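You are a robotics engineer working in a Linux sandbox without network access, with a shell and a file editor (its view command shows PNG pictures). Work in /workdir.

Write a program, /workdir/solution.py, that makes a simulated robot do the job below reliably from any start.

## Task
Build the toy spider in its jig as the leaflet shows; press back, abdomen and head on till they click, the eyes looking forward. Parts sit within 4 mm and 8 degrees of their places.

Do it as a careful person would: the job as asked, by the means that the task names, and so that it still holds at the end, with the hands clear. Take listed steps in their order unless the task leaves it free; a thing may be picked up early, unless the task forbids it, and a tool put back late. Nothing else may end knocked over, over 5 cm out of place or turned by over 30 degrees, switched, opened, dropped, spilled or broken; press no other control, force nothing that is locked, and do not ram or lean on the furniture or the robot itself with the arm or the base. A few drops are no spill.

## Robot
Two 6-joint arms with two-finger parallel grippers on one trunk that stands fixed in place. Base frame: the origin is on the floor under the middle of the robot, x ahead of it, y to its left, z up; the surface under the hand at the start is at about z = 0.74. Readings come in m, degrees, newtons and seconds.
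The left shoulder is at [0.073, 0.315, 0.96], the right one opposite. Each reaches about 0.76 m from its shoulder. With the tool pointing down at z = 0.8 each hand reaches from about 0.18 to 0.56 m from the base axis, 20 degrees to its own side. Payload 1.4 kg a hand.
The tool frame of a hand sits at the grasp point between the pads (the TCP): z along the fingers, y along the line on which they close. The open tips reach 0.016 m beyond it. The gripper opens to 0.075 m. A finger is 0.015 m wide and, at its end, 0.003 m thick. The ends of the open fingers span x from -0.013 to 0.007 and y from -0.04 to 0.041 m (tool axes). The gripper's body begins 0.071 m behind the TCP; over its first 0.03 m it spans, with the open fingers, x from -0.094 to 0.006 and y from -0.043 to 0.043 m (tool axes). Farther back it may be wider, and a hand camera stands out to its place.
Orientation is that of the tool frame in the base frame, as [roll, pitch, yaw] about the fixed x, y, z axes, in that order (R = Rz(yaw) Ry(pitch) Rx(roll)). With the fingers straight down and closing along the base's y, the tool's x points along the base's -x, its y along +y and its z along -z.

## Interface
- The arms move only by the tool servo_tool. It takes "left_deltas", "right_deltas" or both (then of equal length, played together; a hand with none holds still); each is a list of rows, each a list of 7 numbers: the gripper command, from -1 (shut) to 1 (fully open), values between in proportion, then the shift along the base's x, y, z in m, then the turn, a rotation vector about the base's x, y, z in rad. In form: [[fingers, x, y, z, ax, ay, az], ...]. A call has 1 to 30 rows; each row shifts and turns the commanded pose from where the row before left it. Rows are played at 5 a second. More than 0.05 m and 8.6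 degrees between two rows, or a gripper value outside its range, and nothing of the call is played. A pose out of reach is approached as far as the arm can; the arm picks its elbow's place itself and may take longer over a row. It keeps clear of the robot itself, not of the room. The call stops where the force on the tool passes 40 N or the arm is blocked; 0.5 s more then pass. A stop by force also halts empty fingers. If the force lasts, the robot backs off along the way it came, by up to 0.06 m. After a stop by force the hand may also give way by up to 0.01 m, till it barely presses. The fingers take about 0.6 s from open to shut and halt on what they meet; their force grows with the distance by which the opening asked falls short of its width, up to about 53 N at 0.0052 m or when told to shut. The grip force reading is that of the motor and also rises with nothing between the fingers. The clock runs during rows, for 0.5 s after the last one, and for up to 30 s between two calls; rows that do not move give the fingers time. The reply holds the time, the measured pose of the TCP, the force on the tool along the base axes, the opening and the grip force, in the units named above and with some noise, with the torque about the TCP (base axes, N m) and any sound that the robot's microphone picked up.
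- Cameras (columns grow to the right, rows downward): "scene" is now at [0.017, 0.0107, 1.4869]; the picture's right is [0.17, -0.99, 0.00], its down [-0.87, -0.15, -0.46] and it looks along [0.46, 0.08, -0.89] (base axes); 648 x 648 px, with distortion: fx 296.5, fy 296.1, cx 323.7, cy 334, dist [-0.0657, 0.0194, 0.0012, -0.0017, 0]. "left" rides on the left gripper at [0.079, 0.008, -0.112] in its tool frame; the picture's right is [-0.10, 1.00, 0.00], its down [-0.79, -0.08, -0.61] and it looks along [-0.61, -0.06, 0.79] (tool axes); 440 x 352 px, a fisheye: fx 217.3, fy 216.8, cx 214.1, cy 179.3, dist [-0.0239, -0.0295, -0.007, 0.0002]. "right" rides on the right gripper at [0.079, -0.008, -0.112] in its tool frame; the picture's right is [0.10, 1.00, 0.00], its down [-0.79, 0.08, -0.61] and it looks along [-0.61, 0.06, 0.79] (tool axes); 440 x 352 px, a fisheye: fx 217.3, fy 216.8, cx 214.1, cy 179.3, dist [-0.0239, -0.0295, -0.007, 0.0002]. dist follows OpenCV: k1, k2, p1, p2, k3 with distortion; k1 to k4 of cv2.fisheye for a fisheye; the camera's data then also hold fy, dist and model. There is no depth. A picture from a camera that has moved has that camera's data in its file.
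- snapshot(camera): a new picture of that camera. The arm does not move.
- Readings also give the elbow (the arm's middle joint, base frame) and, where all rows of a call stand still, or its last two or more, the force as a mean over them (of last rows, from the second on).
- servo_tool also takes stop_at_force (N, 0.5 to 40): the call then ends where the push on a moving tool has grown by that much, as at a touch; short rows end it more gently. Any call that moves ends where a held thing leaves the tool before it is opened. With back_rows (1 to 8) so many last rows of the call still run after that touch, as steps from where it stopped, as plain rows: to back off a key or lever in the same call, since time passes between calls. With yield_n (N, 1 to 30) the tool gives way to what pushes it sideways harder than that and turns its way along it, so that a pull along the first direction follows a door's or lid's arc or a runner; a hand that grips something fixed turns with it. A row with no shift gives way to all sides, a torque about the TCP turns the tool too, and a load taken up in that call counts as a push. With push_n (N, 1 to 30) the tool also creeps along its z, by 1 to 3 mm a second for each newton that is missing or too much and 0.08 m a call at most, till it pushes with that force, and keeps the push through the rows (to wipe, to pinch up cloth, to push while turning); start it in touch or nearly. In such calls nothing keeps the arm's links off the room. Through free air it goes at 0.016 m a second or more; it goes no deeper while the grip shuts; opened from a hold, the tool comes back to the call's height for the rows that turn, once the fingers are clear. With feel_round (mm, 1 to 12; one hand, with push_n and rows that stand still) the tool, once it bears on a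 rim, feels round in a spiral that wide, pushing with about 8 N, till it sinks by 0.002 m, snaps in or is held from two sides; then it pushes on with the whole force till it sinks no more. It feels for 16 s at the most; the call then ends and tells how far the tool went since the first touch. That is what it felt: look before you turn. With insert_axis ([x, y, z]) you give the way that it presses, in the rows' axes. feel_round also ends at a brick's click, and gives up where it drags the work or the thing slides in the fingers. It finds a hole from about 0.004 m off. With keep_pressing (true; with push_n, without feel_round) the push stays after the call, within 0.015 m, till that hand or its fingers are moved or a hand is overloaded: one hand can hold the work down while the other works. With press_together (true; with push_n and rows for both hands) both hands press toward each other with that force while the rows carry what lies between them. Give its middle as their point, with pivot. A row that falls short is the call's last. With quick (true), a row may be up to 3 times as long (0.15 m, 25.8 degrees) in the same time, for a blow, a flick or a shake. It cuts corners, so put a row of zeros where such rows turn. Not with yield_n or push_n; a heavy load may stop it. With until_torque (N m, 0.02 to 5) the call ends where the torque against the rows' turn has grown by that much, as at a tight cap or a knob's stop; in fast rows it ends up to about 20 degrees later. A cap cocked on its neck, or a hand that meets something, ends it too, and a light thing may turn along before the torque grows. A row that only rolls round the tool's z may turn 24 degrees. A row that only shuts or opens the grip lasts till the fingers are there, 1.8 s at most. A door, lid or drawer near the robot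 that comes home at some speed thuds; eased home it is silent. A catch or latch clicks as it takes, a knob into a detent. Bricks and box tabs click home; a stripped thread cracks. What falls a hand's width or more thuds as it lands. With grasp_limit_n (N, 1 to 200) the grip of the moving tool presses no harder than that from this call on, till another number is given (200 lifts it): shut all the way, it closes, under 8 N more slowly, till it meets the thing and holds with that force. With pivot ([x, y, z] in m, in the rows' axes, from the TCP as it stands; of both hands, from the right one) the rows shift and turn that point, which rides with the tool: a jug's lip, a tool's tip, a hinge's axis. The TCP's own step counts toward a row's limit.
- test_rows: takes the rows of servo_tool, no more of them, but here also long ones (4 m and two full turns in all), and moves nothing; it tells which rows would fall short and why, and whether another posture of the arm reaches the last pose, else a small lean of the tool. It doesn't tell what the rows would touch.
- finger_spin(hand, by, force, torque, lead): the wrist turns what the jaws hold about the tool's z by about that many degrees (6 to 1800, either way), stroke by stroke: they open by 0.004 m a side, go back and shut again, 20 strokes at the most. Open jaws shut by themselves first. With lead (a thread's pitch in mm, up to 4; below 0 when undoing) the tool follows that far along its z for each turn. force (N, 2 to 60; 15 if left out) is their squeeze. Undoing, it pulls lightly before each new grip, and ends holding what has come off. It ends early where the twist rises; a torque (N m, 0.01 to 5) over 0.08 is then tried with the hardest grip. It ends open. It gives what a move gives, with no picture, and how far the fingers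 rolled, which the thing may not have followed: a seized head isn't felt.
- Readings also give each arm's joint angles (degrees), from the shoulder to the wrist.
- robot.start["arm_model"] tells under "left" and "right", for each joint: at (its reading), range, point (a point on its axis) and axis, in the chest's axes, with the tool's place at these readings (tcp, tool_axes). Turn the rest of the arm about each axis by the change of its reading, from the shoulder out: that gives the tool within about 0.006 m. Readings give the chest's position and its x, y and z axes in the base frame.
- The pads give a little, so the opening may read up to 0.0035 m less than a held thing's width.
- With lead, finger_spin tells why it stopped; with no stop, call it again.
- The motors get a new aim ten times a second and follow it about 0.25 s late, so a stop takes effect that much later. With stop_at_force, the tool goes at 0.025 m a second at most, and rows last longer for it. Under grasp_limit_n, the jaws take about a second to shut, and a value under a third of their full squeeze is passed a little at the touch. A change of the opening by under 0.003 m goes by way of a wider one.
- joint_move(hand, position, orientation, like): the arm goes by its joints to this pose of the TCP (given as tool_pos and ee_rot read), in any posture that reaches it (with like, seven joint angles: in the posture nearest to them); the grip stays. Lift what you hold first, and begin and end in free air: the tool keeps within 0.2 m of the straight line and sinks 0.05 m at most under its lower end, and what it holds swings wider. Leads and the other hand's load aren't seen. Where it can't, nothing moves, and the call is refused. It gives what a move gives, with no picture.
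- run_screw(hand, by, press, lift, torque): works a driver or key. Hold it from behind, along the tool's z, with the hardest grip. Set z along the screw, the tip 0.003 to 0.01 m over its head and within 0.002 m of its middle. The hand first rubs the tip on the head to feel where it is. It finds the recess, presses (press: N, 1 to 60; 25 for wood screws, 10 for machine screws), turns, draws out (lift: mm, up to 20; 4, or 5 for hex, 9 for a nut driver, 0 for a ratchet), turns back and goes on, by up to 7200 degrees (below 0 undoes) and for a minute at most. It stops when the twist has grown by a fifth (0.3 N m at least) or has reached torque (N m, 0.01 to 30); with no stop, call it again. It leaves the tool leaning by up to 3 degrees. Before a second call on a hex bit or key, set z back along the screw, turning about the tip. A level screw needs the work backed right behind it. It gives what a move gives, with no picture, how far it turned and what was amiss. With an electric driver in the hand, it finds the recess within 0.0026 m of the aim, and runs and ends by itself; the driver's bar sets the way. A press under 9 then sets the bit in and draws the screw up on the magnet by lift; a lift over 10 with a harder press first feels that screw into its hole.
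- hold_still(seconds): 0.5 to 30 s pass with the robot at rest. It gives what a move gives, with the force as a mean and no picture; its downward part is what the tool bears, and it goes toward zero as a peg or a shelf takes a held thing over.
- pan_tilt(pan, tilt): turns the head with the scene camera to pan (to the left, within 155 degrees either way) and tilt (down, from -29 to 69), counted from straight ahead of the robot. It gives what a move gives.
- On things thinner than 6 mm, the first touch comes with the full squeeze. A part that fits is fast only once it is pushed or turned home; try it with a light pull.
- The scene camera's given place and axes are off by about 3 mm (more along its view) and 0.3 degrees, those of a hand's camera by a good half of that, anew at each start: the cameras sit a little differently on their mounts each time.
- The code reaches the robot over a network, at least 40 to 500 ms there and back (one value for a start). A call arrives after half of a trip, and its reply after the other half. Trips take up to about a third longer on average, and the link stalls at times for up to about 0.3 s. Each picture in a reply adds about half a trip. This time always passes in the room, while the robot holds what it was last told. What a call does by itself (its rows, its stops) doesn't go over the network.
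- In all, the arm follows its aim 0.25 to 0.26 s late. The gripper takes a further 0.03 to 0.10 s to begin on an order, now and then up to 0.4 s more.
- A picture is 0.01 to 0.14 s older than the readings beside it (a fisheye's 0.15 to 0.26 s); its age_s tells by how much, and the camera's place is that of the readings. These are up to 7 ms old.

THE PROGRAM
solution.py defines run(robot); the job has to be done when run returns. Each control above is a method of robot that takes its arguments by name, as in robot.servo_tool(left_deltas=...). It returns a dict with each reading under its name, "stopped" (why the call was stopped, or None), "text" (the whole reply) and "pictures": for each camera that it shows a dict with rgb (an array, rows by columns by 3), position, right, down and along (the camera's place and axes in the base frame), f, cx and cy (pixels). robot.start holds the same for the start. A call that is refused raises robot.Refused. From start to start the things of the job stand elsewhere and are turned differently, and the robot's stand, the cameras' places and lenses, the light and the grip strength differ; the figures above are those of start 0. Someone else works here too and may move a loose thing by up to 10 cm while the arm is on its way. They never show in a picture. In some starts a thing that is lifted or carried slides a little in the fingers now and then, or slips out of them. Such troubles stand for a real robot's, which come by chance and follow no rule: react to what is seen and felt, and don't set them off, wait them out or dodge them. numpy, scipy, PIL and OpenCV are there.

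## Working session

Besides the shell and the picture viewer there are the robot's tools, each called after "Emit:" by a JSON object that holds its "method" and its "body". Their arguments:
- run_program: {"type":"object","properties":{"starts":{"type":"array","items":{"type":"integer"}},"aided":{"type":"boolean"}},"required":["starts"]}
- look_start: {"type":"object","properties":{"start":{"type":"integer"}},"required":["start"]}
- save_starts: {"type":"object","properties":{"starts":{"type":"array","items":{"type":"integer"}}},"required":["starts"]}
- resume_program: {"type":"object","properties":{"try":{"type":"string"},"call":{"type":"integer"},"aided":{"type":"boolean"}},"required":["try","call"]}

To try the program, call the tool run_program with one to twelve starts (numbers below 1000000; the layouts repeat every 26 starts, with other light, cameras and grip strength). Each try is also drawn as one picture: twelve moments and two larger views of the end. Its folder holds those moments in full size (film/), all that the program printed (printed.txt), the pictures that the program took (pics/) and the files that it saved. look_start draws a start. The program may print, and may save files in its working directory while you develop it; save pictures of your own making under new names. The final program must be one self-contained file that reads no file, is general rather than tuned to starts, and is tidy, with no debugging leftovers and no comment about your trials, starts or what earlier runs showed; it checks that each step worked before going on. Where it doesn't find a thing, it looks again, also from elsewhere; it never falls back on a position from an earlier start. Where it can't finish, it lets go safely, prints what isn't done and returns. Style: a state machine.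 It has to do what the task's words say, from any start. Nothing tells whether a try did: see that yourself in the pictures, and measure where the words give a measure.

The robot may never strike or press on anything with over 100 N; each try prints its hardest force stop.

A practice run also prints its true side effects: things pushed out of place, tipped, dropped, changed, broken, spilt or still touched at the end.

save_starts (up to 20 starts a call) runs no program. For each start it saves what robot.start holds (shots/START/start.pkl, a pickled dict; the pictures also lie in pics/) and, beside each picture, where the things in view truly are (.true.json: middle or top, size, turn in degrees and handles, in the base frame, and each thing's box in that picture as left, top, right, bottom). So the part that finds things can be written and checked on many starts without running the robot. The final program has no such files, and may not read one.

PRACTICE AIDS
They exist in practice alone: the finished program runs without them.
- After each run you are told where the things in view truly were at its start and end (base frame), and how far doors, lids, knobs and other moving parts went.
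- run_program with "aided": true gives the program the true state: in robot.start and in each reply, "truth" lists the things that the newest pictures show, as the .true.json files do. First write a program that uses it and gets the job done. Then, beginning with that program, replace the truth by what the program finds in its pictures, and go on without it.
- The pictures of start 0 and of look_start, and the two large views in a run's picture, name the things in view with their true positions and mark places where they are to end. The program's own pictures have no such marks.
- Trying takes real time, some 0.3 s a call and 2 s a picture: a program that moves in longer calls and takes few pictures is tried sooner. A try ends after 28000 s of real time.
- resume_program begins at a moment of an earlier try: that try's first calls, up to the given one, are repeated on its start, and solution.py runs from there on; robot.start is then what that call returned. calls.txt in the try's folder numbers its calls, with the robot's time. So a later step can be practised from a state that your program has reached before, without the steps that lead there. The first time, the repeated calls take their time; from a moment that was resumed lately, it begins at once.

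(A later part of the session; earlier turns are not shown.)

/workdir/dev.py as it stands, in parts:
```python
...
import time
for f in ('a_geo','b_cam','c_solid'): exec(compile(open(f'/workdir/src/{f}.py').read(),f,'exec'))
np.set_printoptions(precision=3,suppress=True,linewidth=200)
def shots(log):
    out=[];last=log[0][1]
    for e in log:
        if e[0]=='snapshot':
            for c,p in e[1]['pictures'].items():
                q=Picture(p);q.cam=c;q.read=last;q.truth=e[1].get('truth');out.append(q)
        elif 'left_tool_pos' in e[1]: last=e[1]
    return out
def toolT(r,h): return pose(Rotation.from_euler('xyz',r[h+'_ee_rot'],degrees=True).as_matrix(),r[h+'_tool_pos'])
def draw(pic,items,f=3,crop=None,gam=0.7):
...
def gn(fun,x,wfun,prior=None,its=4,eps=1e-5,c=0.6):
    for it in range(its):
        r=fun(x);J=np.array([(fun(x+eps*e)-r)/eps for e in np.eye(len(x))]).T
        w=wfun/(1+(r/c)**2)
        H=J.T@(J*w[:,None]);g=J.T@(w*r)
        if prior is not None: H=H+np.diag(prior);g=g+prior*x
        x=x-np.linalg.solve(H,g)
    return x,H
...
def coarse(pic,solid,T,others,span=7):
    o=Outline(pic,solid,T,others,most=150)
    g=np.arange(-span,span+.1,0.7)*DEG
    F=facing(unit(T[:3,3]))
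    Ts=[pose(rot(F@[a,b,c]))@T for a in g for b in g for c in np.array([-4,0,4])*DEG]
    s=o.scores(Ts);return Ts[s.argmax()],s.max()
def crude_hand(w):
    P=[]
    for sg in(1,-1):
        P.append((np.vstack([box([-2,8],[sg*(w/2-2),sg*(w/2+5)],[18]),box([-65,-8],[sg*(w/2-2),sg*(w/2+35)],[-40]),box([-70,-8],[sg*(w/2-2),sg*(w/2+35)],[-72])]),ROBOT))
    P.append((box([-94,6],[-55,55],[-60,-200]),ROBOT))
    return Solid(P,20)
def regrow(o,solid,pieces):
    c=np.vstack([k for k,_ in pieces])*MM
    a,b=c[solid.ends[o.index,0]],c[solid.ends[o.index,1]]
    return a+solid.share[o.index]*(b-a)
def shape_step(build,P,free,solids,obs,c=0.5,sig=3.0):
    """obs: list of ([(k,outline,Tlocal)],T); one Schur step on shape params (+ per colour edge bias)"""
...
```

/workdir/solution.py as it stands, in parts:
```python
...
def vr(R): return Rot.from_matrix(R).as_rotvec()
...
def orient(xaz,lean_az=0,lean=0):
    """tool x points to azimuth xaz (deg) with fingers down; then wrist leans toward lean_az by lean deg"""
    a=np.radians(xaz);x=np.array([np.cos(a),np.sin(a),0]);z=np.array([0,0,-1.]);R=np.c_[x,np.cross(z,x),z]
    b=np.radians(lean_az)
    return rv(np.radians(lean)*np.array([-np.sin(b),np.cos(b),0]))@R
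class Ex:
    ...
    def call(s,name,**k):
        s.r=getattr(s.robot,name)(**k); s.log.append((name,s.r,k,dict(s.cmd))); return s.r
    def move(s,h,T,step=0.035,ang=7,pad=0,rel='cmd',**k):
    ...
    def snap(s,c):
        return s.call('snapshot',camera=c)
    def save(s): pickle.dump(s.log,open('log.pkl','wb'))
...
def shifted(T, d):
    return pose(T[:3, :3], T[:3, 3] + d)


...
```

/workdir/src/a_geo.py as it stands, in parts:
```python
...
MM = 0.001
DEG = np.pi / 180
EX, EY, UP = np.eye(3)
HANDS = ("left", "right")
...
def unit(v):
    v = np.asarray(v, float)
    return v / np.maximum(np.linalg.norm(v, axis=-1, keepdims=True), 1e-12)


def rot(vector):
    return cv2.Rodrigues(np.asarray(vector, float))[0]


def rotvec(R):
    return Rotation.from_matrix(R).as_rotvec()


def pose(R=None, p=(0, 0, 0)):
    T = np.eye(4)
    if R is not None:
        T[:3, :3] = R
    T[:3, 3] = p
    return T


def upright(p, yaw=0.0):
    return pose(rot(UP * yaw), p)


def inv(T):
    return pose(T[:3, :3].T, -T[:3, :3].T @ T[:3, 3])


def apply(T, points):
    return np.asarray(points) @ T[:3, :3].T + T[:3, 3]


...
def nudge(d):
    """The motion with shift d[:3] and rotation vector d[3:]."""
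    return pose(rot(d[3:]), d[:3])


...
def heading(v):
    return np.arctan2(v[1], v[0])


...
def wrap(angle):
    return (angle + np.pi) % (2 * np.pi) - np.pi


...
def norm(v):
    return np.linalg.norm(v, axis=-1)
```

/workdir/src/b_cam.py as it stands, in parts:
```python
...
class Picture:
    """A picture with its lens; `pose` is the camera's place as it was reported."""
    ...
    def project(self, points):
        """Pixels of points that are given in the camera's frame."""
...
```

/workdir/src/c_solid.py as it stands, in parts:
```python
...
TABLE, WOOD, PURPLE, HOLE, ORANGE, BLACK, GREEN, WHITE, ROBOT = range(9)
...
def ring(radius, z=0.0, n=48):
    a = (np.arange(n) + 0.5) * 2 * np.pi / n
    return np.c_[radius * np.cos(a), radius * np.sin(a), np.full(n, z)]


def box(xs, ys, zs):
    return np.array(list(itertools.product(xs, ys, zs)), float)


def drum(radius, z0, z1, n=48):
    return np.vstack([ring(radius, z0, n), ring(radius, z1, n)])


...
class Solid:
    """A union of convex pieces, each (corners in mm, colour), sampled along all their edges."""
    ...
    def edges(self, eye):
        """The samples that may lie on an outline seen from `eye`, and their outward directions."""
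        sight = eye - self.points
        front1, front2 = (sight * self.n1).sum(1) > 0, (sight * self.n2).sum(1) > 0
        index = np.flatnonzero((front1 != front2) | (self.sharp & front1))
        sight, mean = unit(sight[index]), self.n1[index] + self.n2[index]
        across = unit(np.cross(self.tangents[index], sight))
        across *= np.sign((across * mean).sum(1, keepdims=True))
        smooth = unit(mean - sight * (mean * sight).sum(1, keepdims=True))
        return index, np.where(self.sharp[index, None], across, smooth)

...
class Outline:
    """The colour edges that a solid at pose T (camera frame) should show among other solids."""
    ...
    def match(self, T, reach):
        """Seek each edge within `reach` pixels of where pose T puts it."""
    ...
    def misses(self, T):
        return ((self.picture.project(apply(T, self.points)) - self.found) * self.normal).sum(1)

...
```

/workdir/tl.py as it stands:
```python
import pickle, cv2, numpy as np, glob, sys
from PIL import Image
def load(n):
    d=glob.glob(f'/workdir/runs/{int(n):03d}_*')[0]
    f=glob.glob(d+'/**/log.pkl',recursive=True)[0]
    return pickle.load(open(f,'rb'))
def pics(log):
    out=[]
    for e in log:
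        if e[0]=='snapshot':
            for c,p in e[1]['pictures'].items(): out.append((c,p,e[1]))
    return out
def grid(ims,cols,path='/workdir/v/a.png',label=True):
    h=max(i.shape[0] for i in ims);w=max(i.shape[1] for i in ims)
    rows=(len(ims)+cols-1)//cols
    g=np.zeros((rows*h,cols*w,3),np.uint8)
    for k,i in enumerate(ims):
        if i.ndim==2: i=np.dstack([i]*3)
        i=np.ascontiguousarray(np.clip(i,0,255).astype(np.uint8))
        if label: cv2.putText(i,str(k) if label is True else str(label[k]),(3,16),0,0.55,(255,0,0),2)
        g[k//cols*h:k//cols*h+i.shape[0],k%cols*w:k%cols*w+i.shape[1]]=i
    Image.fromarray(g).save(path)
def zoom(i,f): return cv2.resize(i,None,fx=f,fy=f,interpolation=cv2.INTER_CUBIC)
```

View /workdir/v/a.png

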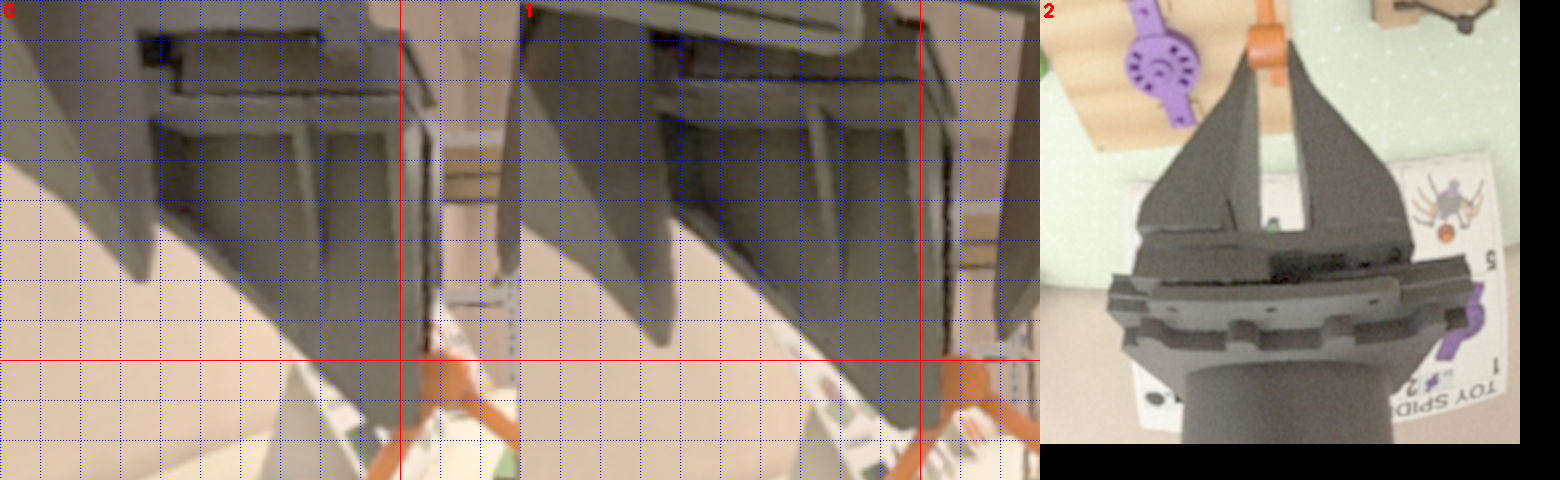

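```bash
cd /workdir; cat > d6.py <<'EOF'
from dev import *
Z=[16,13,-5,-22,-42,-62]
P=dict(z0=16,f0=2,f1=4.5,f2=5,b0=-5,b1=-9,b2=-26,b3=-42,b4=-60,t0=2,t1=3,t2=7,t3=14,t4=24,t5=25,g=0)
def build(P,w):
    g=P.get;o=[]
    for sg in(1,-1):
        lv=[box([g(f'b{i}',g('b4')),g(f'f{i}',g('f2'))],[sg*(w/2+g('g')),sg*(w/2+g(f't{i}'))],[g(f'z{i}',z)]) for i,z in enumerate(Z)]
        o+=[(np.vstack(lv[:3]),ROBOT),(np.vstack(lv[2:4]),ROBOT),(np.vstack(lv[3:]),ROBOT)]
    return o
body=Solid([(box([-94,8],[-66,66],[-54,-200]),ROBOT)],50)
V=[]
for s in range(26):
    d=pickle.load(open(f'shots/{s}/start.pkl','rb'))
    for h in HANDS:
        p=Picture(d['pictures'][h]);V.append([[(p,75.)],inv(p.pose)@toolT(d,h),np.zeros(6)])
S=shots(load(6))
V.append([[(S[i],w) for i,w in((0,75.),(1,75.),(3,75.),(7,29.8),(8,29.8),(9,29.8),(21,29.8),(10,10.9),(11,10.9),(12,10.9),(18,10.9))],inv(S[0].pose)@toolT(S[0].read,'left'),np.zeros(6)])
free=list(P);n=len(free);pr=np.r_[[1/0.0015**2]*3,[1/0.003**2]*3]*1.0
for it in range(8):
    sol={w:Solid(build(P,w),1.5) for w in(75.,29.8,10.9)};bs={w:[build({**P,f:P[f]+.01},w) for f in free] for w in sol}
    Hs=np.eye(n)/9;gs=np.zeros(n);reach=[8,5,3,3,2,2,1.5,1.5][it];rr=[]
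    for v in V:
        T=nudge(v[2])@v[1];O=[Outline(p,sol[w],T,[(body,T)]) for p,w in v[0]]
        for o in O:o.match(T,reach)
        f=lambda x:np.concatenate([o.misses(nudge(x)@v[1]) for o in O]);w0=np.concatenate([o.weight for o in O])
        v[2],H=gn(f,v[2],w0,pr,c=reach/3);r=f(v[2]);w=w0/(1+(r*3/reach)**2);T=nudge(v[2])@v[1]
        Jp=np.array([(f(v[2]+1e-5*e)-r)/1e-5 for e in np.eye(6)]).T;Js=[]
        for k in range(n):
            col=[]
            for o,(p,wd) in zip(O,v[0]):
                old=o.points;o.points=regrow(o,sol[wd],bs[wd][k]);col.append(o.misses(T));o.points=old
            Js.append((np.concatenate(col)-r)/.01)
        Js=np.array(Js).T;B=Jp.T@(Js*w[:,None]);Ai=np.linalg.inv(H)
        Hs+=Js.T@(Js*w[:,None])-B.T@Ai@B;gs+=Js.T@(w*r);rr.append(r[w>.05])
    for f_,x in zip(free,-np.linalg.solve(Hs,gs)):P[f_]=round(P[f_]+float(x),2)
    print(np.median(np.abs(np.concatenate(rr)))*1.48,P if it>5 else '')
X=np.array([v[2] for v in V])*np.r_[[1000]*3,[1/DEG]*3];print(X.mean(0),X.std(0),X[4],X[-1],X[::2].mean(0),X[1::2].mean(0))
grid([draw(V[-1][0][i][0],[(O[i],T)],3,(110,130,220,140)) for i in(0,3,9)],3)
EOF
python3 d6.py; cat > d1.py <<'EOF'
from dev import *
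S=shots(load(6));H=[p for p in shots(load(4)) if p.cam!='scene']
def c(p,x,y,r=45): return cv2.resize((255*(p.rgb[y-r:y+r,x-r:x+r]/255)**.7).astype(np.uint8),(300,300),interpolation=cv2.INTER_CUBIC)
grid([c(S[36],215,155),c(S[40],245,125,36),c(S[43],217,162),c(S[47],190,155,30),c(S[50],213,158,36),c(S[54],185,160,25),c(H[15],222,140,36),c(H[14],222,117,30),c(H[7],280,40,40),c(S[53],195,150,25)],5,'v/b.png')
EOF
python3 d1.py
```

```text
0.9857534560626935 
0.3530790444888786 
0.5437906558723098 
0.4869083121486368 
0.31957010294364824 
0.307475186042254 
1.1603793488030285 {'z0': 12.81, 'f0': 5.03, 'f1': 3.04, 'f2': 2.86, 'b0': -8.52, 'b1': -18.2, 'b2': -33.78, 'b3': -43.95, 'b4': -59.27, 't0': 2.0, 't1': -1.03, 't2': 3.11, 't3': 6.86, 't4': 15.09, 't5': 24.47, 'g': -0.62}
0.59893062672355 {'z0': 13.31, 'f0': 1.89, 'f1': 0.03, 'f2': 0.95, 'b0': -8.52, 'b1': -20.55, 'b2': -36.69, 'b3': -46.24, 'b4': -59.27, 't0': 3.29, 't1': -0.39, 't2': 4.16, 't3': 6.5, 't4': 15.09, 't5': 24.42, 'g': -0.18}
[-0.222  1.45  -0.475 -0.047 -0.011 -0.008] [1.037 0.757 0.55  0.025 0.038 0.042] [ 0.676  0.735  0.216 -0.025  0.025 -0.001] [ 2.074  2.916 -0.519 -0.118 -0.096 -0.298] [-0.231  1.481 -0.49  -0.049 -0.016 -0.014] [-0.213  1.418 -0.459 -0.045 -0.006 -0.001]
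```

View /workdir/v/a.png

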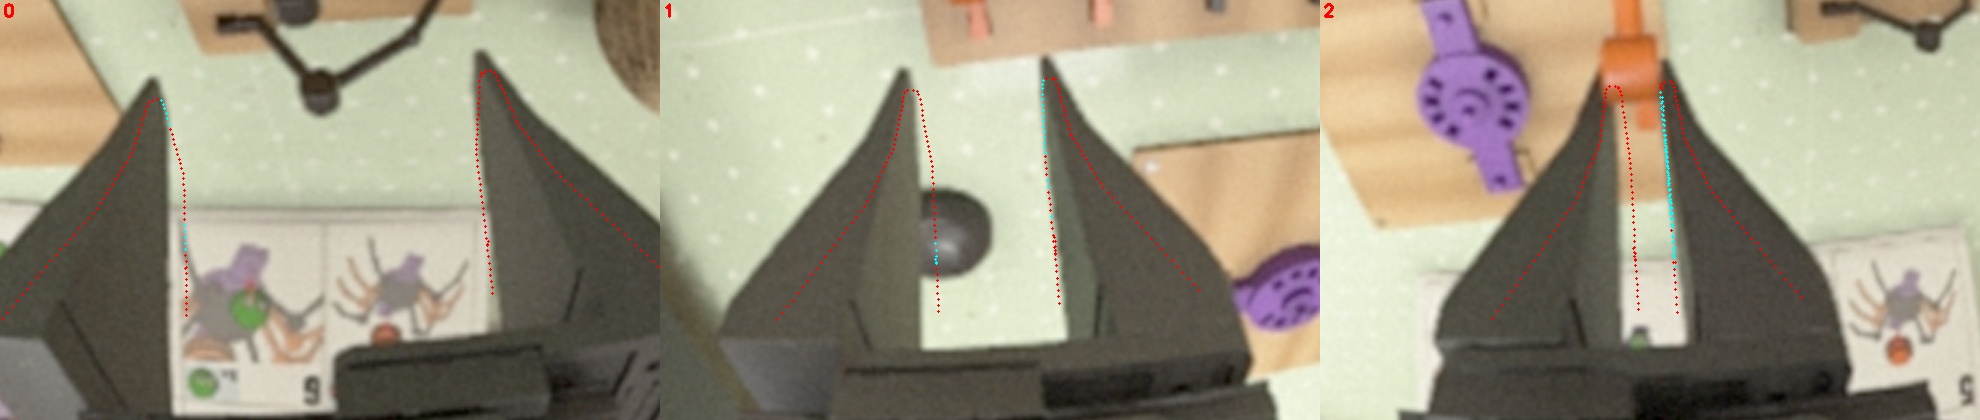

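View /workdir/v/b.png

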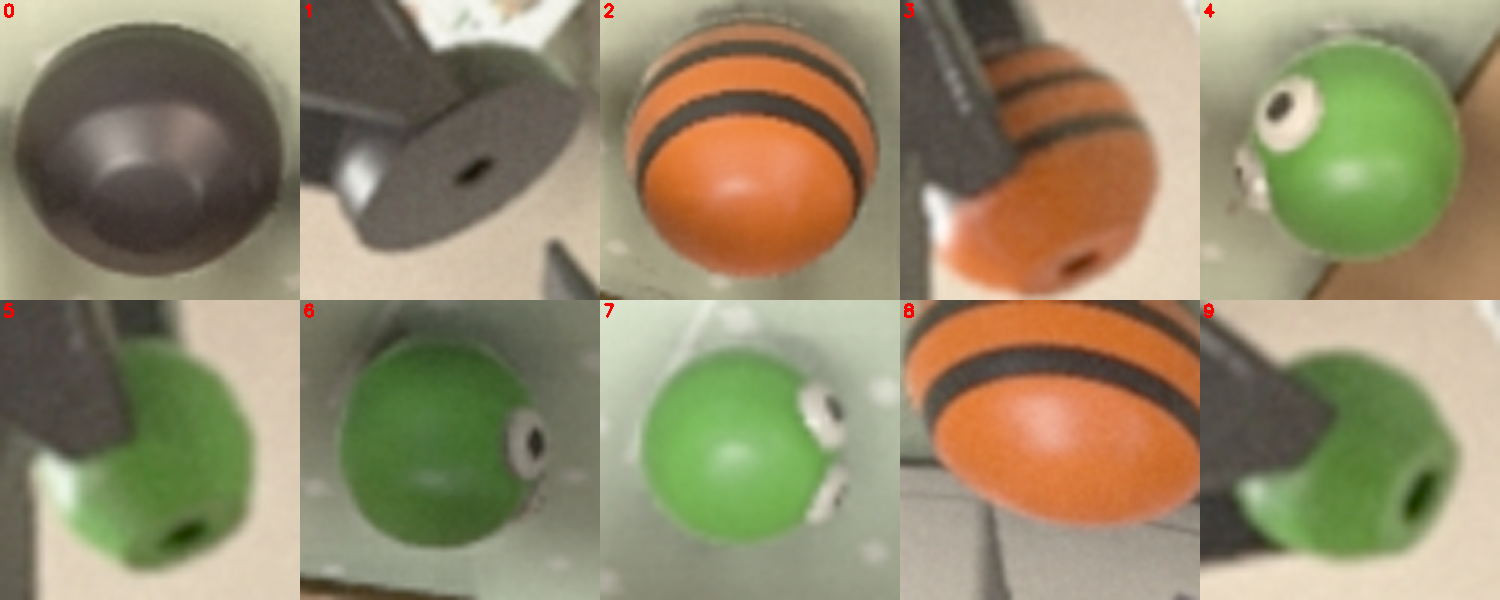

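```bash
cd /workdir; sed -i 's/Hs=np.eye(n)\/9;gs=np.zeros(n);reach=\[8,5,3,3,2,2,1.5,1.5\]\[it\]/Hs=np.eye(n)*30;gs=np.array([(P[k]-P0[k])*(15 if k in("z0","f1","f2") else 1) for k in free]);reach=[8,8,5,5,3,3,3,3,2,2,2,1.5,1.5,1.5][it]/; s/for it in range(8):/P0=dict(P)\nfor it in range(14):/; s/P if it>5/P if it>12/' d6.py; python3 d6.py | tail -4
cat > d7.py <<'EOF'
from dev import *
def lathe(prof,n=48): return np.vstack([ring(r,z,n) for r,z in prof])
def sl(R,zc,z0,z1,m): 
    a=np.linspace(np.arcsin(max(-.998,z0/R)),np.arcsin(min(.998,z1/R)),m);return list(zip(R*np.cos(a),zc+R*np.sin(a)))
P=dict(bR=28,b1=5,b2r=25,b2=14,b3r=18,b3=20,b4r=9,b4=24,aR=25,az=23,s0=-7,s1=-3,s2=3,s3=7,s4=13,s5=17,hR=17,hz=16,ea=22,ee=25,er=5,eh=17.5,pr=2.3,ph=18)
def build(P):
    g=P.get
    back=[(lathe([(g('bR'),0),(g('bR'),g('b1')),(g('b2r'),g('b2')),(g('b3r'),g('b3')),(g('b4r'),g('b4'))]),BLACK)]
    zs=[-23]+[g(f's{i}') for i in range(6)]+[30]
    abd=[(lathe(sl(g('aR'),g('az'),zs[i],zs[i+1],8 if i in(0,6) else 3)),BLACK if i%2 else ORANGE) for i in range(7)]
    head=[(lathe(sl(g('hR'),g('hz'),-16,20,20),40),GREEN)]
    for sg in(1,-1):
        F=rot(UP*sg*g('ea')*DEG)@rot(EY*(90-g('ee'))*DEG)
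        head+=[(drum(g('er'),14,g('eh'),24)@F.T+[0,0,g('hz')],WHITE),(drum(g('pr'),14,g('ph'),16)@F.T+[0,0,g('hz')],BLACK)]
    return [back,abd,head]
if __name__=='__main__':
  S=shots(load(6));H=[p for p in shots(load(4)) if p.cam!='scene'];V=[]
  def add(p,k,c,yaw=0): V.append([p,inv(p.pose)@upright((*c,0.74),yaw*DEG),[(crude_hand(p.read[p.cam+'_width']*1000),inv(p.pose)@toolT(p.read,p.cam))],k])
  for i in(35,36,12,18):add(S[i],0,(0.301,0.026))
  for i in(42,43,36,35):add(S[i],1,(0.321,-0.122))
  for i in(2,3,6):add(H[i],1,(0.655,0.08))
  for i in(5,6):add(H[i],0,(0.763,0.356))
  for i in(49,50):add(S[i],2,(0.482,-0.172),2-90)
  for i in(14,15):add(H[i],2,(0.399,-0.157),-149-90)
  for i,k,z in((39,0,.02),(40,0,.02),(41,0,.02),(46,1,.028),(47,1,.028),(48,1,.028)):
    p=S[i];Tr=inv(p.pose)@toolT(p.read,'right');V.append([p,Tr@pose(np.diag([1,-1,-1]),(0,0,z)),[(crude_hand(75),inv(p.pose)@toolT(p.read,p.cam))],k])
  for it in range(12):
    sol=[Solid(b,1) for b in build(P)];obs=[]
    for v in V:
        p,T,oth,k=v
        if it==0: T,s=coarse(p,sol[k],T,oth,11);print(round(s,2),end=' ')
        for reach in (5,3) if it==0 else (3,) if it<6 else (1.5,):
            o=Outline(p,sol[k],T,oth);o.match(T,reach)
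            x,Hh=gn(lambda x:o.misses(T@nudge(x)),np.zeros(6),o.weight,np.r_[[1/0.01**2]*3,[1/0.05**2]*3],c=reach/2.5);T=T@nudge(x)
        v[1]=T;obs.append(([(k,o,np.eye(4))],T))
    e=shape_step(build,P,[k for k in P if k not in('bR','b4','b2','b3','aR','az','hR','hz')],sol,obs,c=1.5 if it<6 else .5,sig=.5)
  print(e,P)
  ims=[]
  for i in(1,11,18,19,5,8,10,22,13,14,15,16):
    O,T=obs[i];c=V[i][0].project(apply(T,[0,0,0.018]));ims.append(draw(V[i][0],[(o,T@L) for k,o,L in O],3,(c[0]-45,c[1]-45,90,90)))
  grid(ims,6,'v/b.png')
EOF
python3 - <<'EOF'
s=open('/workdir/src/c_solid.py').read()
s=s.replace("index = np.flatnonzero((front1 != front2) | (self.sharp & front1))","index = np.flatnonzero((front1 != front2) | (self.sharp & front1))")
open('/workdir/src/c_solid.py','w').write(s)
EOF
python3 d7.py
```

```text
0.24843183386903817 
0.24660313772971845 
0.2464927709551063 {'z0': 16.04, 'f0': 2.9, 'f1': 5.63, 'f2': 4.72, 'b0': -5.9, 'b1': -10.39, 'b2': -24.4, 'b3': -35.37, 'b4': -60.0, 't0': 2.0, 't1': 2.64, 't2': 6.15, 't3': 11.66, 't4': 20.33, 't5': 27.95, 'g': 0.68}
[-0.126 -1.188 -0.285  0.034 -0.04  -0.067] [1.255 1.131 2.2   0.044 0.042 0.08 ] [ 0.439 -1.537  3.706  0.039  0.017  0.021] [ 0.648 -1.418  3.74   0.05  -0.088 -0.003] [-0.491 -1.192 -0.042  0.035 -0.041 -0.048] [ 0.252 -1.184 -0.537  0.033 -0.038 -0.087]
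0.86 0.62 0.87 0.8 0.49 0.58 0.44 0.37 0.37 0.36 0.47 0.85 0.78 0.52 0.4 0.64 0.61 0.28 0.39 0.49 0.33 0.31 0.26 0.1970039042194352 {'bR': 28, 'b1': 8.779, 'b2r': 25.371, 'b2': 14, 'b3r': 18.911, 'b3': 20, 'b4r': 9.201, 'b4': 24, 'aR': 25, 'az': 23, 's0': -8.713, 's1': -4.847, 's2': 2.122, 's3': 6.426, 's4': 13.257, 's5': 16.819, 'hR': 17, 'hz': 16, 'ea': 24.432, 'ee': 24.525, 'er': 5.38, 'eh': 17.969, 'pr': 2.217, 'ph': 20.156}
```

View /workdir/v/a.png

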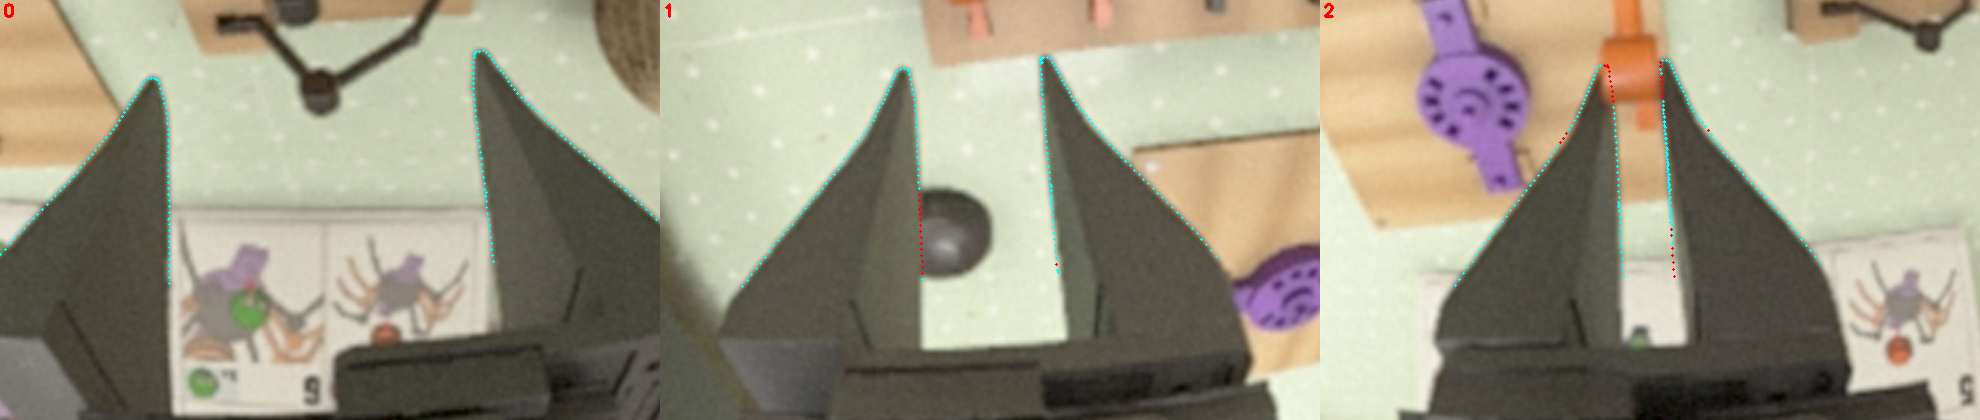

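View /workdir/v/b.png

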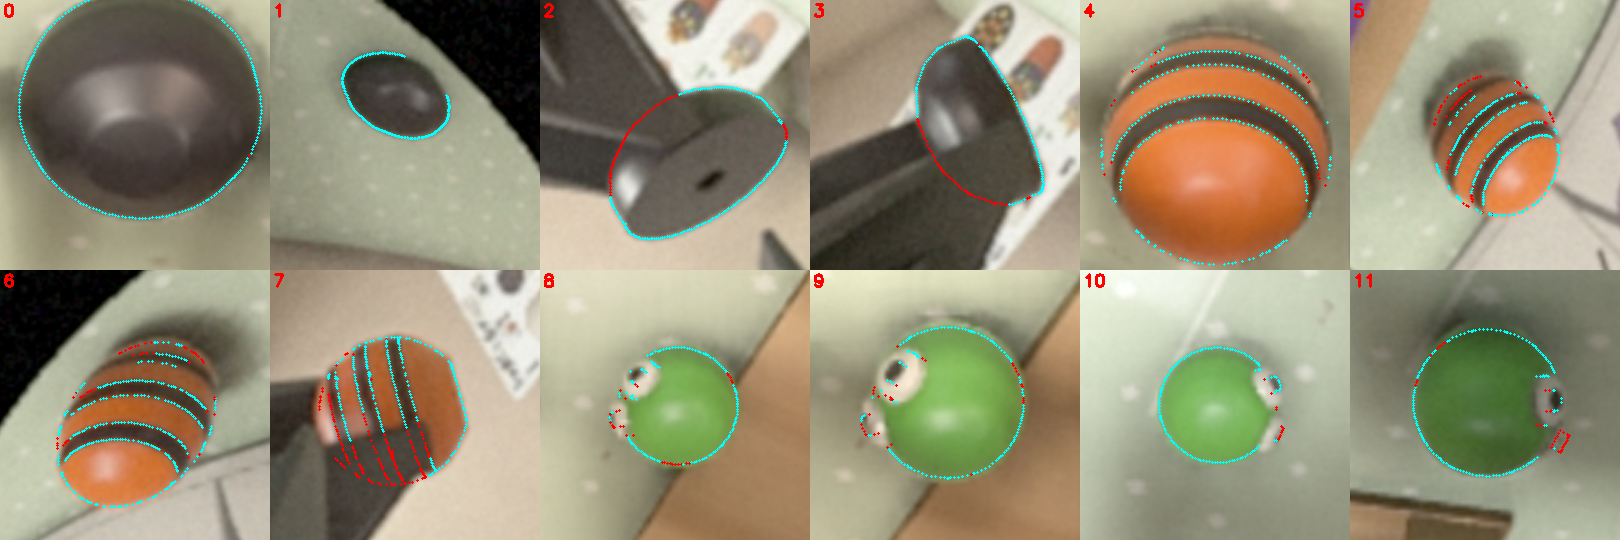

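```bash
cd /workdir
cat > src/d_kin.py <<'EOF'
# ---------------------------------------------------------------- the arm's geometry

class Kinematics:
    """One arm: a turning base, three parallel joints, then two wrist joints whose axes meet."""

    def __init__(self, start, hand):
        model = start["arm_model"][hand]
        chest = pose(np.array(start["chest axes"]).T, start["chest position"])
        self.used = [i for i, (low, high) in enumerate(model["range"]) if high > low]
        self.rest = np.array(model["at"])[self.used] * DEG
        self.limits = np.array(model["range"])[self.used] * DEG
        self.points = apply(chest, np.array(model["point"])[self.used])
        self.axes = unit(np.array(model["axis"])[self.used] @ chest[:3, :3].T)
        self.tool = chest @ pose(np.array(model["tool_axes"]).T, model["tcp"])
        self.tool[:3, :3] = rot(rotvec(self.tool[:3, :3]))
        p = self.points
        wrist = p[5] + self.axes[5] * ((p[4] - p[5]) @ self.axes[5])
        self.base, self.wrist = p[0], apply(inv(self.tool), wrist)
        self.shoulder = complex(norm((p[1] - p[0])[:2]), p[1, 2] - p[0, 2])
        self.links = norm(p[2] - p[1]), norm(p[3] - p[2]), norm(wrist - p[3])
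        self.zero = self.angles(self.tool[None])[0][0]
        self.signs = np.sign(wrap(self.angles(self.forward(self.rest + 0.01)[0][None])[0][0] - self.zero))

    def forward(self, q):
        """The tool's pose, its Jacobian and the places of the joints."""
        T, axes, points = np.eye(4), [], []
        for axis, point, turn in zip(self.axes, self.points, q - self.rest):
            axes.append(T[:3, :3] @ axis)
            points.append(apply(T, point))
            R = rot(axis * turn)
            T = T @ pose(R, point - R @ point)
        T = T @ self.tool
        return T, np.c_[np.cross(axes, T[:3, 3] - points), axes].T, np.array(points)

    def angles(self, poses):
        wrist = poses[:, :3, :3] @ self.wrist + poses[:, :3, 3] - self.base
        out = unit(wrist * (1, 1, 0))
        side = np.cross(UP, out)
        x, y, z = np.moveaxis(poses[:, :3, :3], -1, 0)
        pitch = np.arctan2(z[:, 2], (z * out).sum(1))
        a, b, c = self.links
        span = (wrist * out).sum(1) + 1j * wrist[:, 2] - c * np.exp(1j * pitch) - self.shoulder
        elbow = np.arccos(np.clip((np.abs(span) ** 2 - a * a - b * b) / (2 * a * b), -1, 1))
        upper = np.angle(span) + np.arctan2(b * np.sin(elbow), a + b * np.cos(elbow))
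        return np.c_[heading(out.T), upper, elbow, pitch - upper + elbow, np.arcsin((z * side).sum(1).clip(-1, 1)),
                     np.arctan2((x * side).sum(1), (y * side).sum(1))], a + b - np.abs(span)

    def inverse(self, poses):
        """Joint angles for one pose or many."""
        poses = np.asarray(poses)
        q = self.rest + self.signs * (self.angles(poses.reshape(-1, 4, 4))[0] - self.zero)
        middle = self.limits.mean(1)
        return (middle + wrap(q - middle)).reshape(poses.shape[:-2] + (6,))

    def margin(self, poses):
        """How far inside its reach each pose lies: degrees to a joint's end, or half the mm to full stretch."""
        poses = np.asarray(poses).reshape(-1, 4, 4)
        q = self.inverse(poses)
        ends = np.minimum(q - self.limits[:, 0], self.limits[:, 1] - q).min(1) / DEG
        return np.minimum(ends, self.angles(poses)[1] / (2 * MM))


EOF
sed -i "s/'c_solid')/'c_solid','d_kin')/" dev.py
cat > d1.py <<'EOF'
from dev import *
np.set_printoptions(precision=2)
for run,tmax in((4,26),(5,200),(6,56)):
    L=load(run)
    for h in HANDS:
        K=Kinematics(L[0][1],h);E=[];Tq=[];chk=[]
        for e in L[1:]:
            if e[0]=='servo_tool' and h+'_deltas' in e[2] and (e[1]['t']<tmax or (run==4 and h=='right')):
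                r=e[1];q=K.inverse(toolT(r,h));E.append((K.inverse(e[3][h])-q)/DEG);chk.append(q/DEG-np.array(r[h+'_joint angles'])[K.used])
                Tq.append(K.forward(q)[1].T@np.r_[r[h+'_force'],r[h+'_moment']])
        E=np.array(E);Tq=np.array(Tq)
        if len(E)>3: print(run,h,len(E),np.abs(chk).max(),'\n  err p5',np.percentile(E,5,0),'p95',np.percentile(E,95,0),'\n  tq p5',np.percentile(Tq,5,0),np.percentile(Tq,95,0),'\n  slope',np.array([np.polyfit(E[:,j]*DEG,Tq[:,j],1)[0] for j in range(6)]))
print(K.links,K.wrist,K.shoulder,K.signs)
import json,glob
seen={}
for f in glob.glob('shots/*/pics/*.true.json'):
    for t in json.load(open(f))['things']: seen.setdefault(t['name'],{})[int(f.split('/')[1])]=t
for k,v in seen.items(): print(k,list(v.values())[0]['size'],len(v))
print({s:t['centre'][:2] for s,t in sorted(seen['spider belly'].items())})
for e in load(6):
    for t in e[1].get('truth',[]):
        if t['name']=='leaflet':x=t
print(x)
EOF
python3 d1.py
```

```text
4 left 10 0.14686772798526704 
  err p5 [-0.34 -0.03 -1.79 -0.46 -0.34 -0.41] p95 [ 0.04  1.02 -0.09  0.95  0.15  0.42] 
  tq p5 [-0.54 -0.89 -1.4  -1.09 -0.11 -0.13] [0.36 0.96 1.92 1.63 0.19 0.1 ] 
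  slope [ -3.14 -16.53  -0.94 -29.24  -5.42   1.53]
4 right 4 0.16162024414930443 
  err p5 [-0.   -0.2  -0.85 -0.16 -0.42 -0.08] p95 [0.34 0.32 0.06 0.72 0.25 0.31] 
  tq p5 [-0.15 -0.24 -1.23 -0.83 -0.06 -0.05] [ 0.1   0.44  1.34  1.02  0.12 -0.01] 
  slope [   2.53   68.08 -146.37  100.46   -5.92    1.08]
5 left 56 0.3120233593524162 
  err p5 [-0.08 -0.1  -0.58 -0.81 -0.31 -0.35] p95 [0.11 0.66 0.44 0.27 0.37 0.35] 
  tq p5 [-0.46 -0.77 -1.77 -1.46 -0.18 -0.13] [0.44 1.16 1.92 1.7  0.18 0.09] 
  slope [-31.03  20.54 -83.51  81.1    6.95  -8.9 ]
5 right 56 0.4006688215140102 
  err p5 [-0.11 -0.22 -1.7  -0.29 -0.27 -0.54] p95 [ 0.05  0.76 -0.09  1.2   0.28  0.33] 
  tq p5 [-0.39 -0.75 -1.96 -1.74 -0.17 -0.13] [0.57 1.27 2.03 1.77 0.14 0.17] 
  slope [-69.89  43.93 -43.69  60.   -14.02  -4.7 ]
6 left 22 0.1416494785357969 
  err p5 [-0.22 -0.72 -0.24 -0.19 -0.43 -0.73] p95 [0.17 0.27 0.5  0.78 0.32 0.42] 
  tq p5 [-0.35 -0.47 -1.34 -0.97 -0.12 -0.18] [0.4  0.83 1.69 1.45 0.23 0.21] 
  slope [-295.44  -20.41  -89.44  -32.61  -14.64   -8.6 ]
(np.float64(0.26398973464890646), np.float64(0.25230229884010175), np.float64(0.07402868638309629)) [-0.04  0.   -0.17] (0.01998099096641605+0.04090000000000005j) [ 1. -1.  1. -1. -1.  1.]
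short leg [0.08, 0.012, 0.06] 26
long leg [0.096, 0.012, 0.064] 26
spider back [0.056, 0.056, 0.024] 26
spider abdomen [0.05, 0.05, 0.048] 26
spider head [0.034, 0.034, 0.033] 26
bare tree [0.052, 0.004, 0.104] 16
house side [0.102, 0.004, 0.07] 16
window gable [0.11, 0.004, 0.134] 13
slotted block [0.122, 0.19, 0.016] 15
ball of twine [0.074, 0.074, 0.072] 19
treat insert [0.178, 0.178, 0.049] 11
spider belly [0.064, 0.137, 0.032] 10
party bucket [0.174, 0.174, 0.144] 4
leg block [0.12, 0.184, 0.022] 12
{2: [0.509, -0.045], 5: [0.509, 0.105], 7: [0.509, 0.105], 10: [0.608, 0.055], 13: [0.509, 0.155], 16: [0.509, 0.055], 17: [0.559, 0.055], 22: [0.509, -0.045], 24: [0.559, 0.005], 25: [0.508, 0.005]}
{'name': 'leaflet', 'centre': [0.766, 0.062, 0.873], 'size': [0.42, 0.193, 0.265], 'yaw': -93.0, 'tilt': 0, 'foot_top_z': [0.74, 1.005]}
```

```bash
cd /workdir; cat > src/e4.py <<'EOF'
def run(robot):
    import builtins
    global print
    print=lambda *a,**k:None
    e=Ex(robot)
    rng=np.random.default_rng(1)
    try:
        B=np.array([[t['centre'] for t in robot.start['truth'] if t['name']=='spider belly'][0]][0]);B[2]=0.77
        h='left';K=Kinematics(robot.start,h)
        e.move('right',pose(orient(180),[0.26,-0.46,0.96]))
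        R=orient(165,165,40);T0=pose(R,B+[0.0,0.05,0.05])
        e.move(h,shifted(T0,[0,0,0.1]));e.move(h,T0,pad=2);e.snap(h)
        def path(Ts,tag):
            rows=[];C=e.cmd[h]
            for T in Ts:
                rows.append([e.g[h],*map(float,T[:3,3]-C[:3,3]),*map(float,vr(T[:3,:3]@C[:3,:3].T))]);C=T
            e.cmd[h]=C;e.call('servo_tool',**{h+'_deltas':rows});e.log[-1][2]['tag']=tag
        def dith(T,amps,A):
            J=K.forward(K.inverse(T))[1];d=J@(np.array(A)*DEG)
            return [pose(rot(a*d[3:])@T[:3,:3],T[:3,3]+a*d[:3]) for a in amps]
        A=[.5,.7,-.7,.7,.7,.7]
        for mode in range(5):
            for i in range(7):
                T=shifted(T0,rng.uniform(-.004,.004,3))
                if mode==0: Ts=[T]
                if mode==1: Ts=[T]*12
                if mode==2: Ts=[T]+dith(T,np.linspace(1.5,0,15)*(-1)**np.arange(15),A)
                if mode==3: Ts=[T]+dith(T,np.repeat(np.linspace(1,0,12)*(-1)**np.arange(12),2),A)
                if mode==4: Ts=[shifted(T,[0,0,z]) for z in(.01,.01,.008,.006,.004,.002,0)]
                path(Ts,mode);e.snap(h)
        for i in range(3): e.call('hold_still',seconds=2);e.log[-1][2]['tag']=5;e.snap(h)
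        e.g[h]=-1
        T=pose(R,[B[0]-0.03,B[1]+0.07,0.785]);e.move(h,T)
        for i in range(18):
            T=shifted(T,[0,0,-0.003]);path([T]*3,6);e.snap(h)
            if e.log[-2][1]['stopped']:break
        e.move(h,shifted(T,[0,0,0.1]))
    finally:
        e.save()
EOF
cat src/{k0,a_geo,b_cam,c_solid,d_kin,e4}.py > solution.py
```

```text
(no output)
```

Emit:
{"method": "run_program", "body": {"starts": [5,7], "aided": true}}

```text
start 5: the program ran to its end; ended at 152 s after 106 calls; force stops 1, the hardest at 43 N; side effects: none; picture: runs/007_start5/film.png
truly, at the start (base frame, m): short leg middle [0.487, 0.413, 0.775], turned 70.0 degrees; short leg middle [0.53, 0.397, 0.775], turned 70.0 degrees; long leg middle [0.576, 0.389, 0.777], turned 70.0 degrees; long leg middle [0.619, 0.373, 0.777], turned 70.0 degrees; short leg middle [0.466, -0.229, 0.775], turned -94.0 degrees; short leg middle [0.512, -0.233, 0.775], turned -94.0 degrees; long leg middle [0.557, -0.244, 0.777], turned -94.0 degrees; long leg middle [0.603, -0.248, 0.777], turned -94.0 degrees; spider back middle [0.619, -0.051, 0.752], turned 139.0 degrees; spider abdomen middle [0.522, -0.084, 0.764], turned -40.0 degrees; spider head middle [0.318, -0.018, 0.756], turned 144.0 degrees; treat insert middle [0.495, -0.44, 0.764], turned -80.0 degrees; spider belly middle [0.509, 0.105, 0.762], turned -90.0 degrees; party bucket middle [0.495, -0.675, 0.812], turned 180.0 degrees; leg block middle [0.535, -0.239, 0.751], turned -94.0 degrees; leg block middle [0.553, 0.393, 0.751], turned -110.0 degrees
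truly, at the end (base frame, m): short leg middle [0.487, 0.413, 0.775], turned 70.0 degrees; short leg middle [0.53, 0.397, 0.775], turned 70.0 degrees; long leg middle [0.576, 0.389, 0.777], turned 70.0 degrees; long leg middle [0.619, 0.373, 0.777], turned 70.0 degrees; short leg middle [0.466, -0.229, 0.775], turned -94.0 degrees; short leg middle [0.512, -0.233, 0.775], turned -94.0 degrees; long leg middle [0.557, -0.244, 0.777], turned -94.0 degrees; long leg middle [0.603, -0.248, 0.777], turned -94.0 degrees; spider back middle [0.619, -0.051, 0.752], turned 139.0 degrees; spider abdomen middle [0.522, -0.084, 0.764], turned -40.0 degrees; spider head middle [0.318, -0.018, 0.756], turned 144.0 degrees; spider belly middle [0.509, 0.105, 0.762], turned -90.0 degrees; leg block middle [0.553, 0.393, 0.751], turned -110.0 degrees; treat insert middle [0.495, -0.44, 0.764], turned -80.0 degrees; leaflet middle [0.797, 0.144, 0.873], turned -91.0 degrees; party bucket middle [0.495, -0.675, 0.812], turned 180.0 degrees

start 7: the program ran to its end; ended at 163 s after 106 calls; force stops 1, the hardest at 41 N; side effects: none; picture: runs/007_start7/film.png
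truly, at the start (base frame, m): short leg middle [0.318, 0.344, 0.775], turned 91.0 degrees; short leg middle [0.364, 0.345, 0.775], turned 91.0 degrees; long leg middle [0.41, 0.354, 0.777], turned 91.0 degrees; long leg middle [0.456, 0.355, 0.777], turned 91.0 degrees; short leg middle [0.502, -0.162, 0.775], turned -75.0 degrees; short leg middle [0.547, -0.15, 0.775], turned -75.0 degrees; long leg middle [0.593, -0.146, 0.777], turned -75.0 degrees; long leg middle [0.638, -0.134, 0.777], turned -75.0 degrees; spider back middle [0.763, 0.356, 0.752], turned 102.0 degrees; spider abdomen middle [0.655, 0.08, 0.764], turned 87.0 degrees; spider head middle [0.399, -0.157, 0.756], turned -149.0 degrees; leg block middle [0.387, 0.35, 0.751], turned -89.0 degrees; treat insert middle [0.495, -0.44, 0.764], turned -80.0 degrees; spider belly middle [0.509, 0.105, 0.762], turned -90.0 degrees; party bucket middle [0.495, -0.675, 0.812], turned 180.0 degrees; ball of twine middle [0.516, 0.489, 0.776], turned -57.0 degrees
truly, at the end (base frame, m): short leg middle [0.318, 0.344, 0.775], turned 91.0 degrees; short leg middle [0.364, 0.345, 0.775], turned 91.0 degrees; long leg middle [0.41, 0.354, 0.777], turned 91.0 degrees; long leg middle [0.456, 0.355, 0.777], turned 91.0 degrees; short leg middle [0.502, -0.162, 0.775], turned -75.0 degrees; short leg middle [0.547, -0.15, 0.775], turned -75.0 degrees; long leg middle [0.593, -0.146, 0.777], turned -75.0 degrees; long leg middle [0.638, -0.134, 0.777], turned -75.0 degrees; spider back middle [0.763, 0.356, 0.752], turned 102.0 degrees; spider abdomen middle [0.655, 0.08, 0.764], turned 87.0 degrees; spider head middle [0.399, -0.157, 0.756], turned -149.0 degrees; spider belly middle [0.509, 0.105, 0.762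], turned -90.0 degrees; leg block middle [0.387, 0.35, 0.751], turned -89.0 degrees; treat insert middle [0.495, -0.44, 0.764], turned -80.0 degrees; ball of twine middle [0.516, 0.489, 0.776], turned -57.0 degrees; leg block middle [0.57, -0.148, 0.751], turned -75.0 degrees
```

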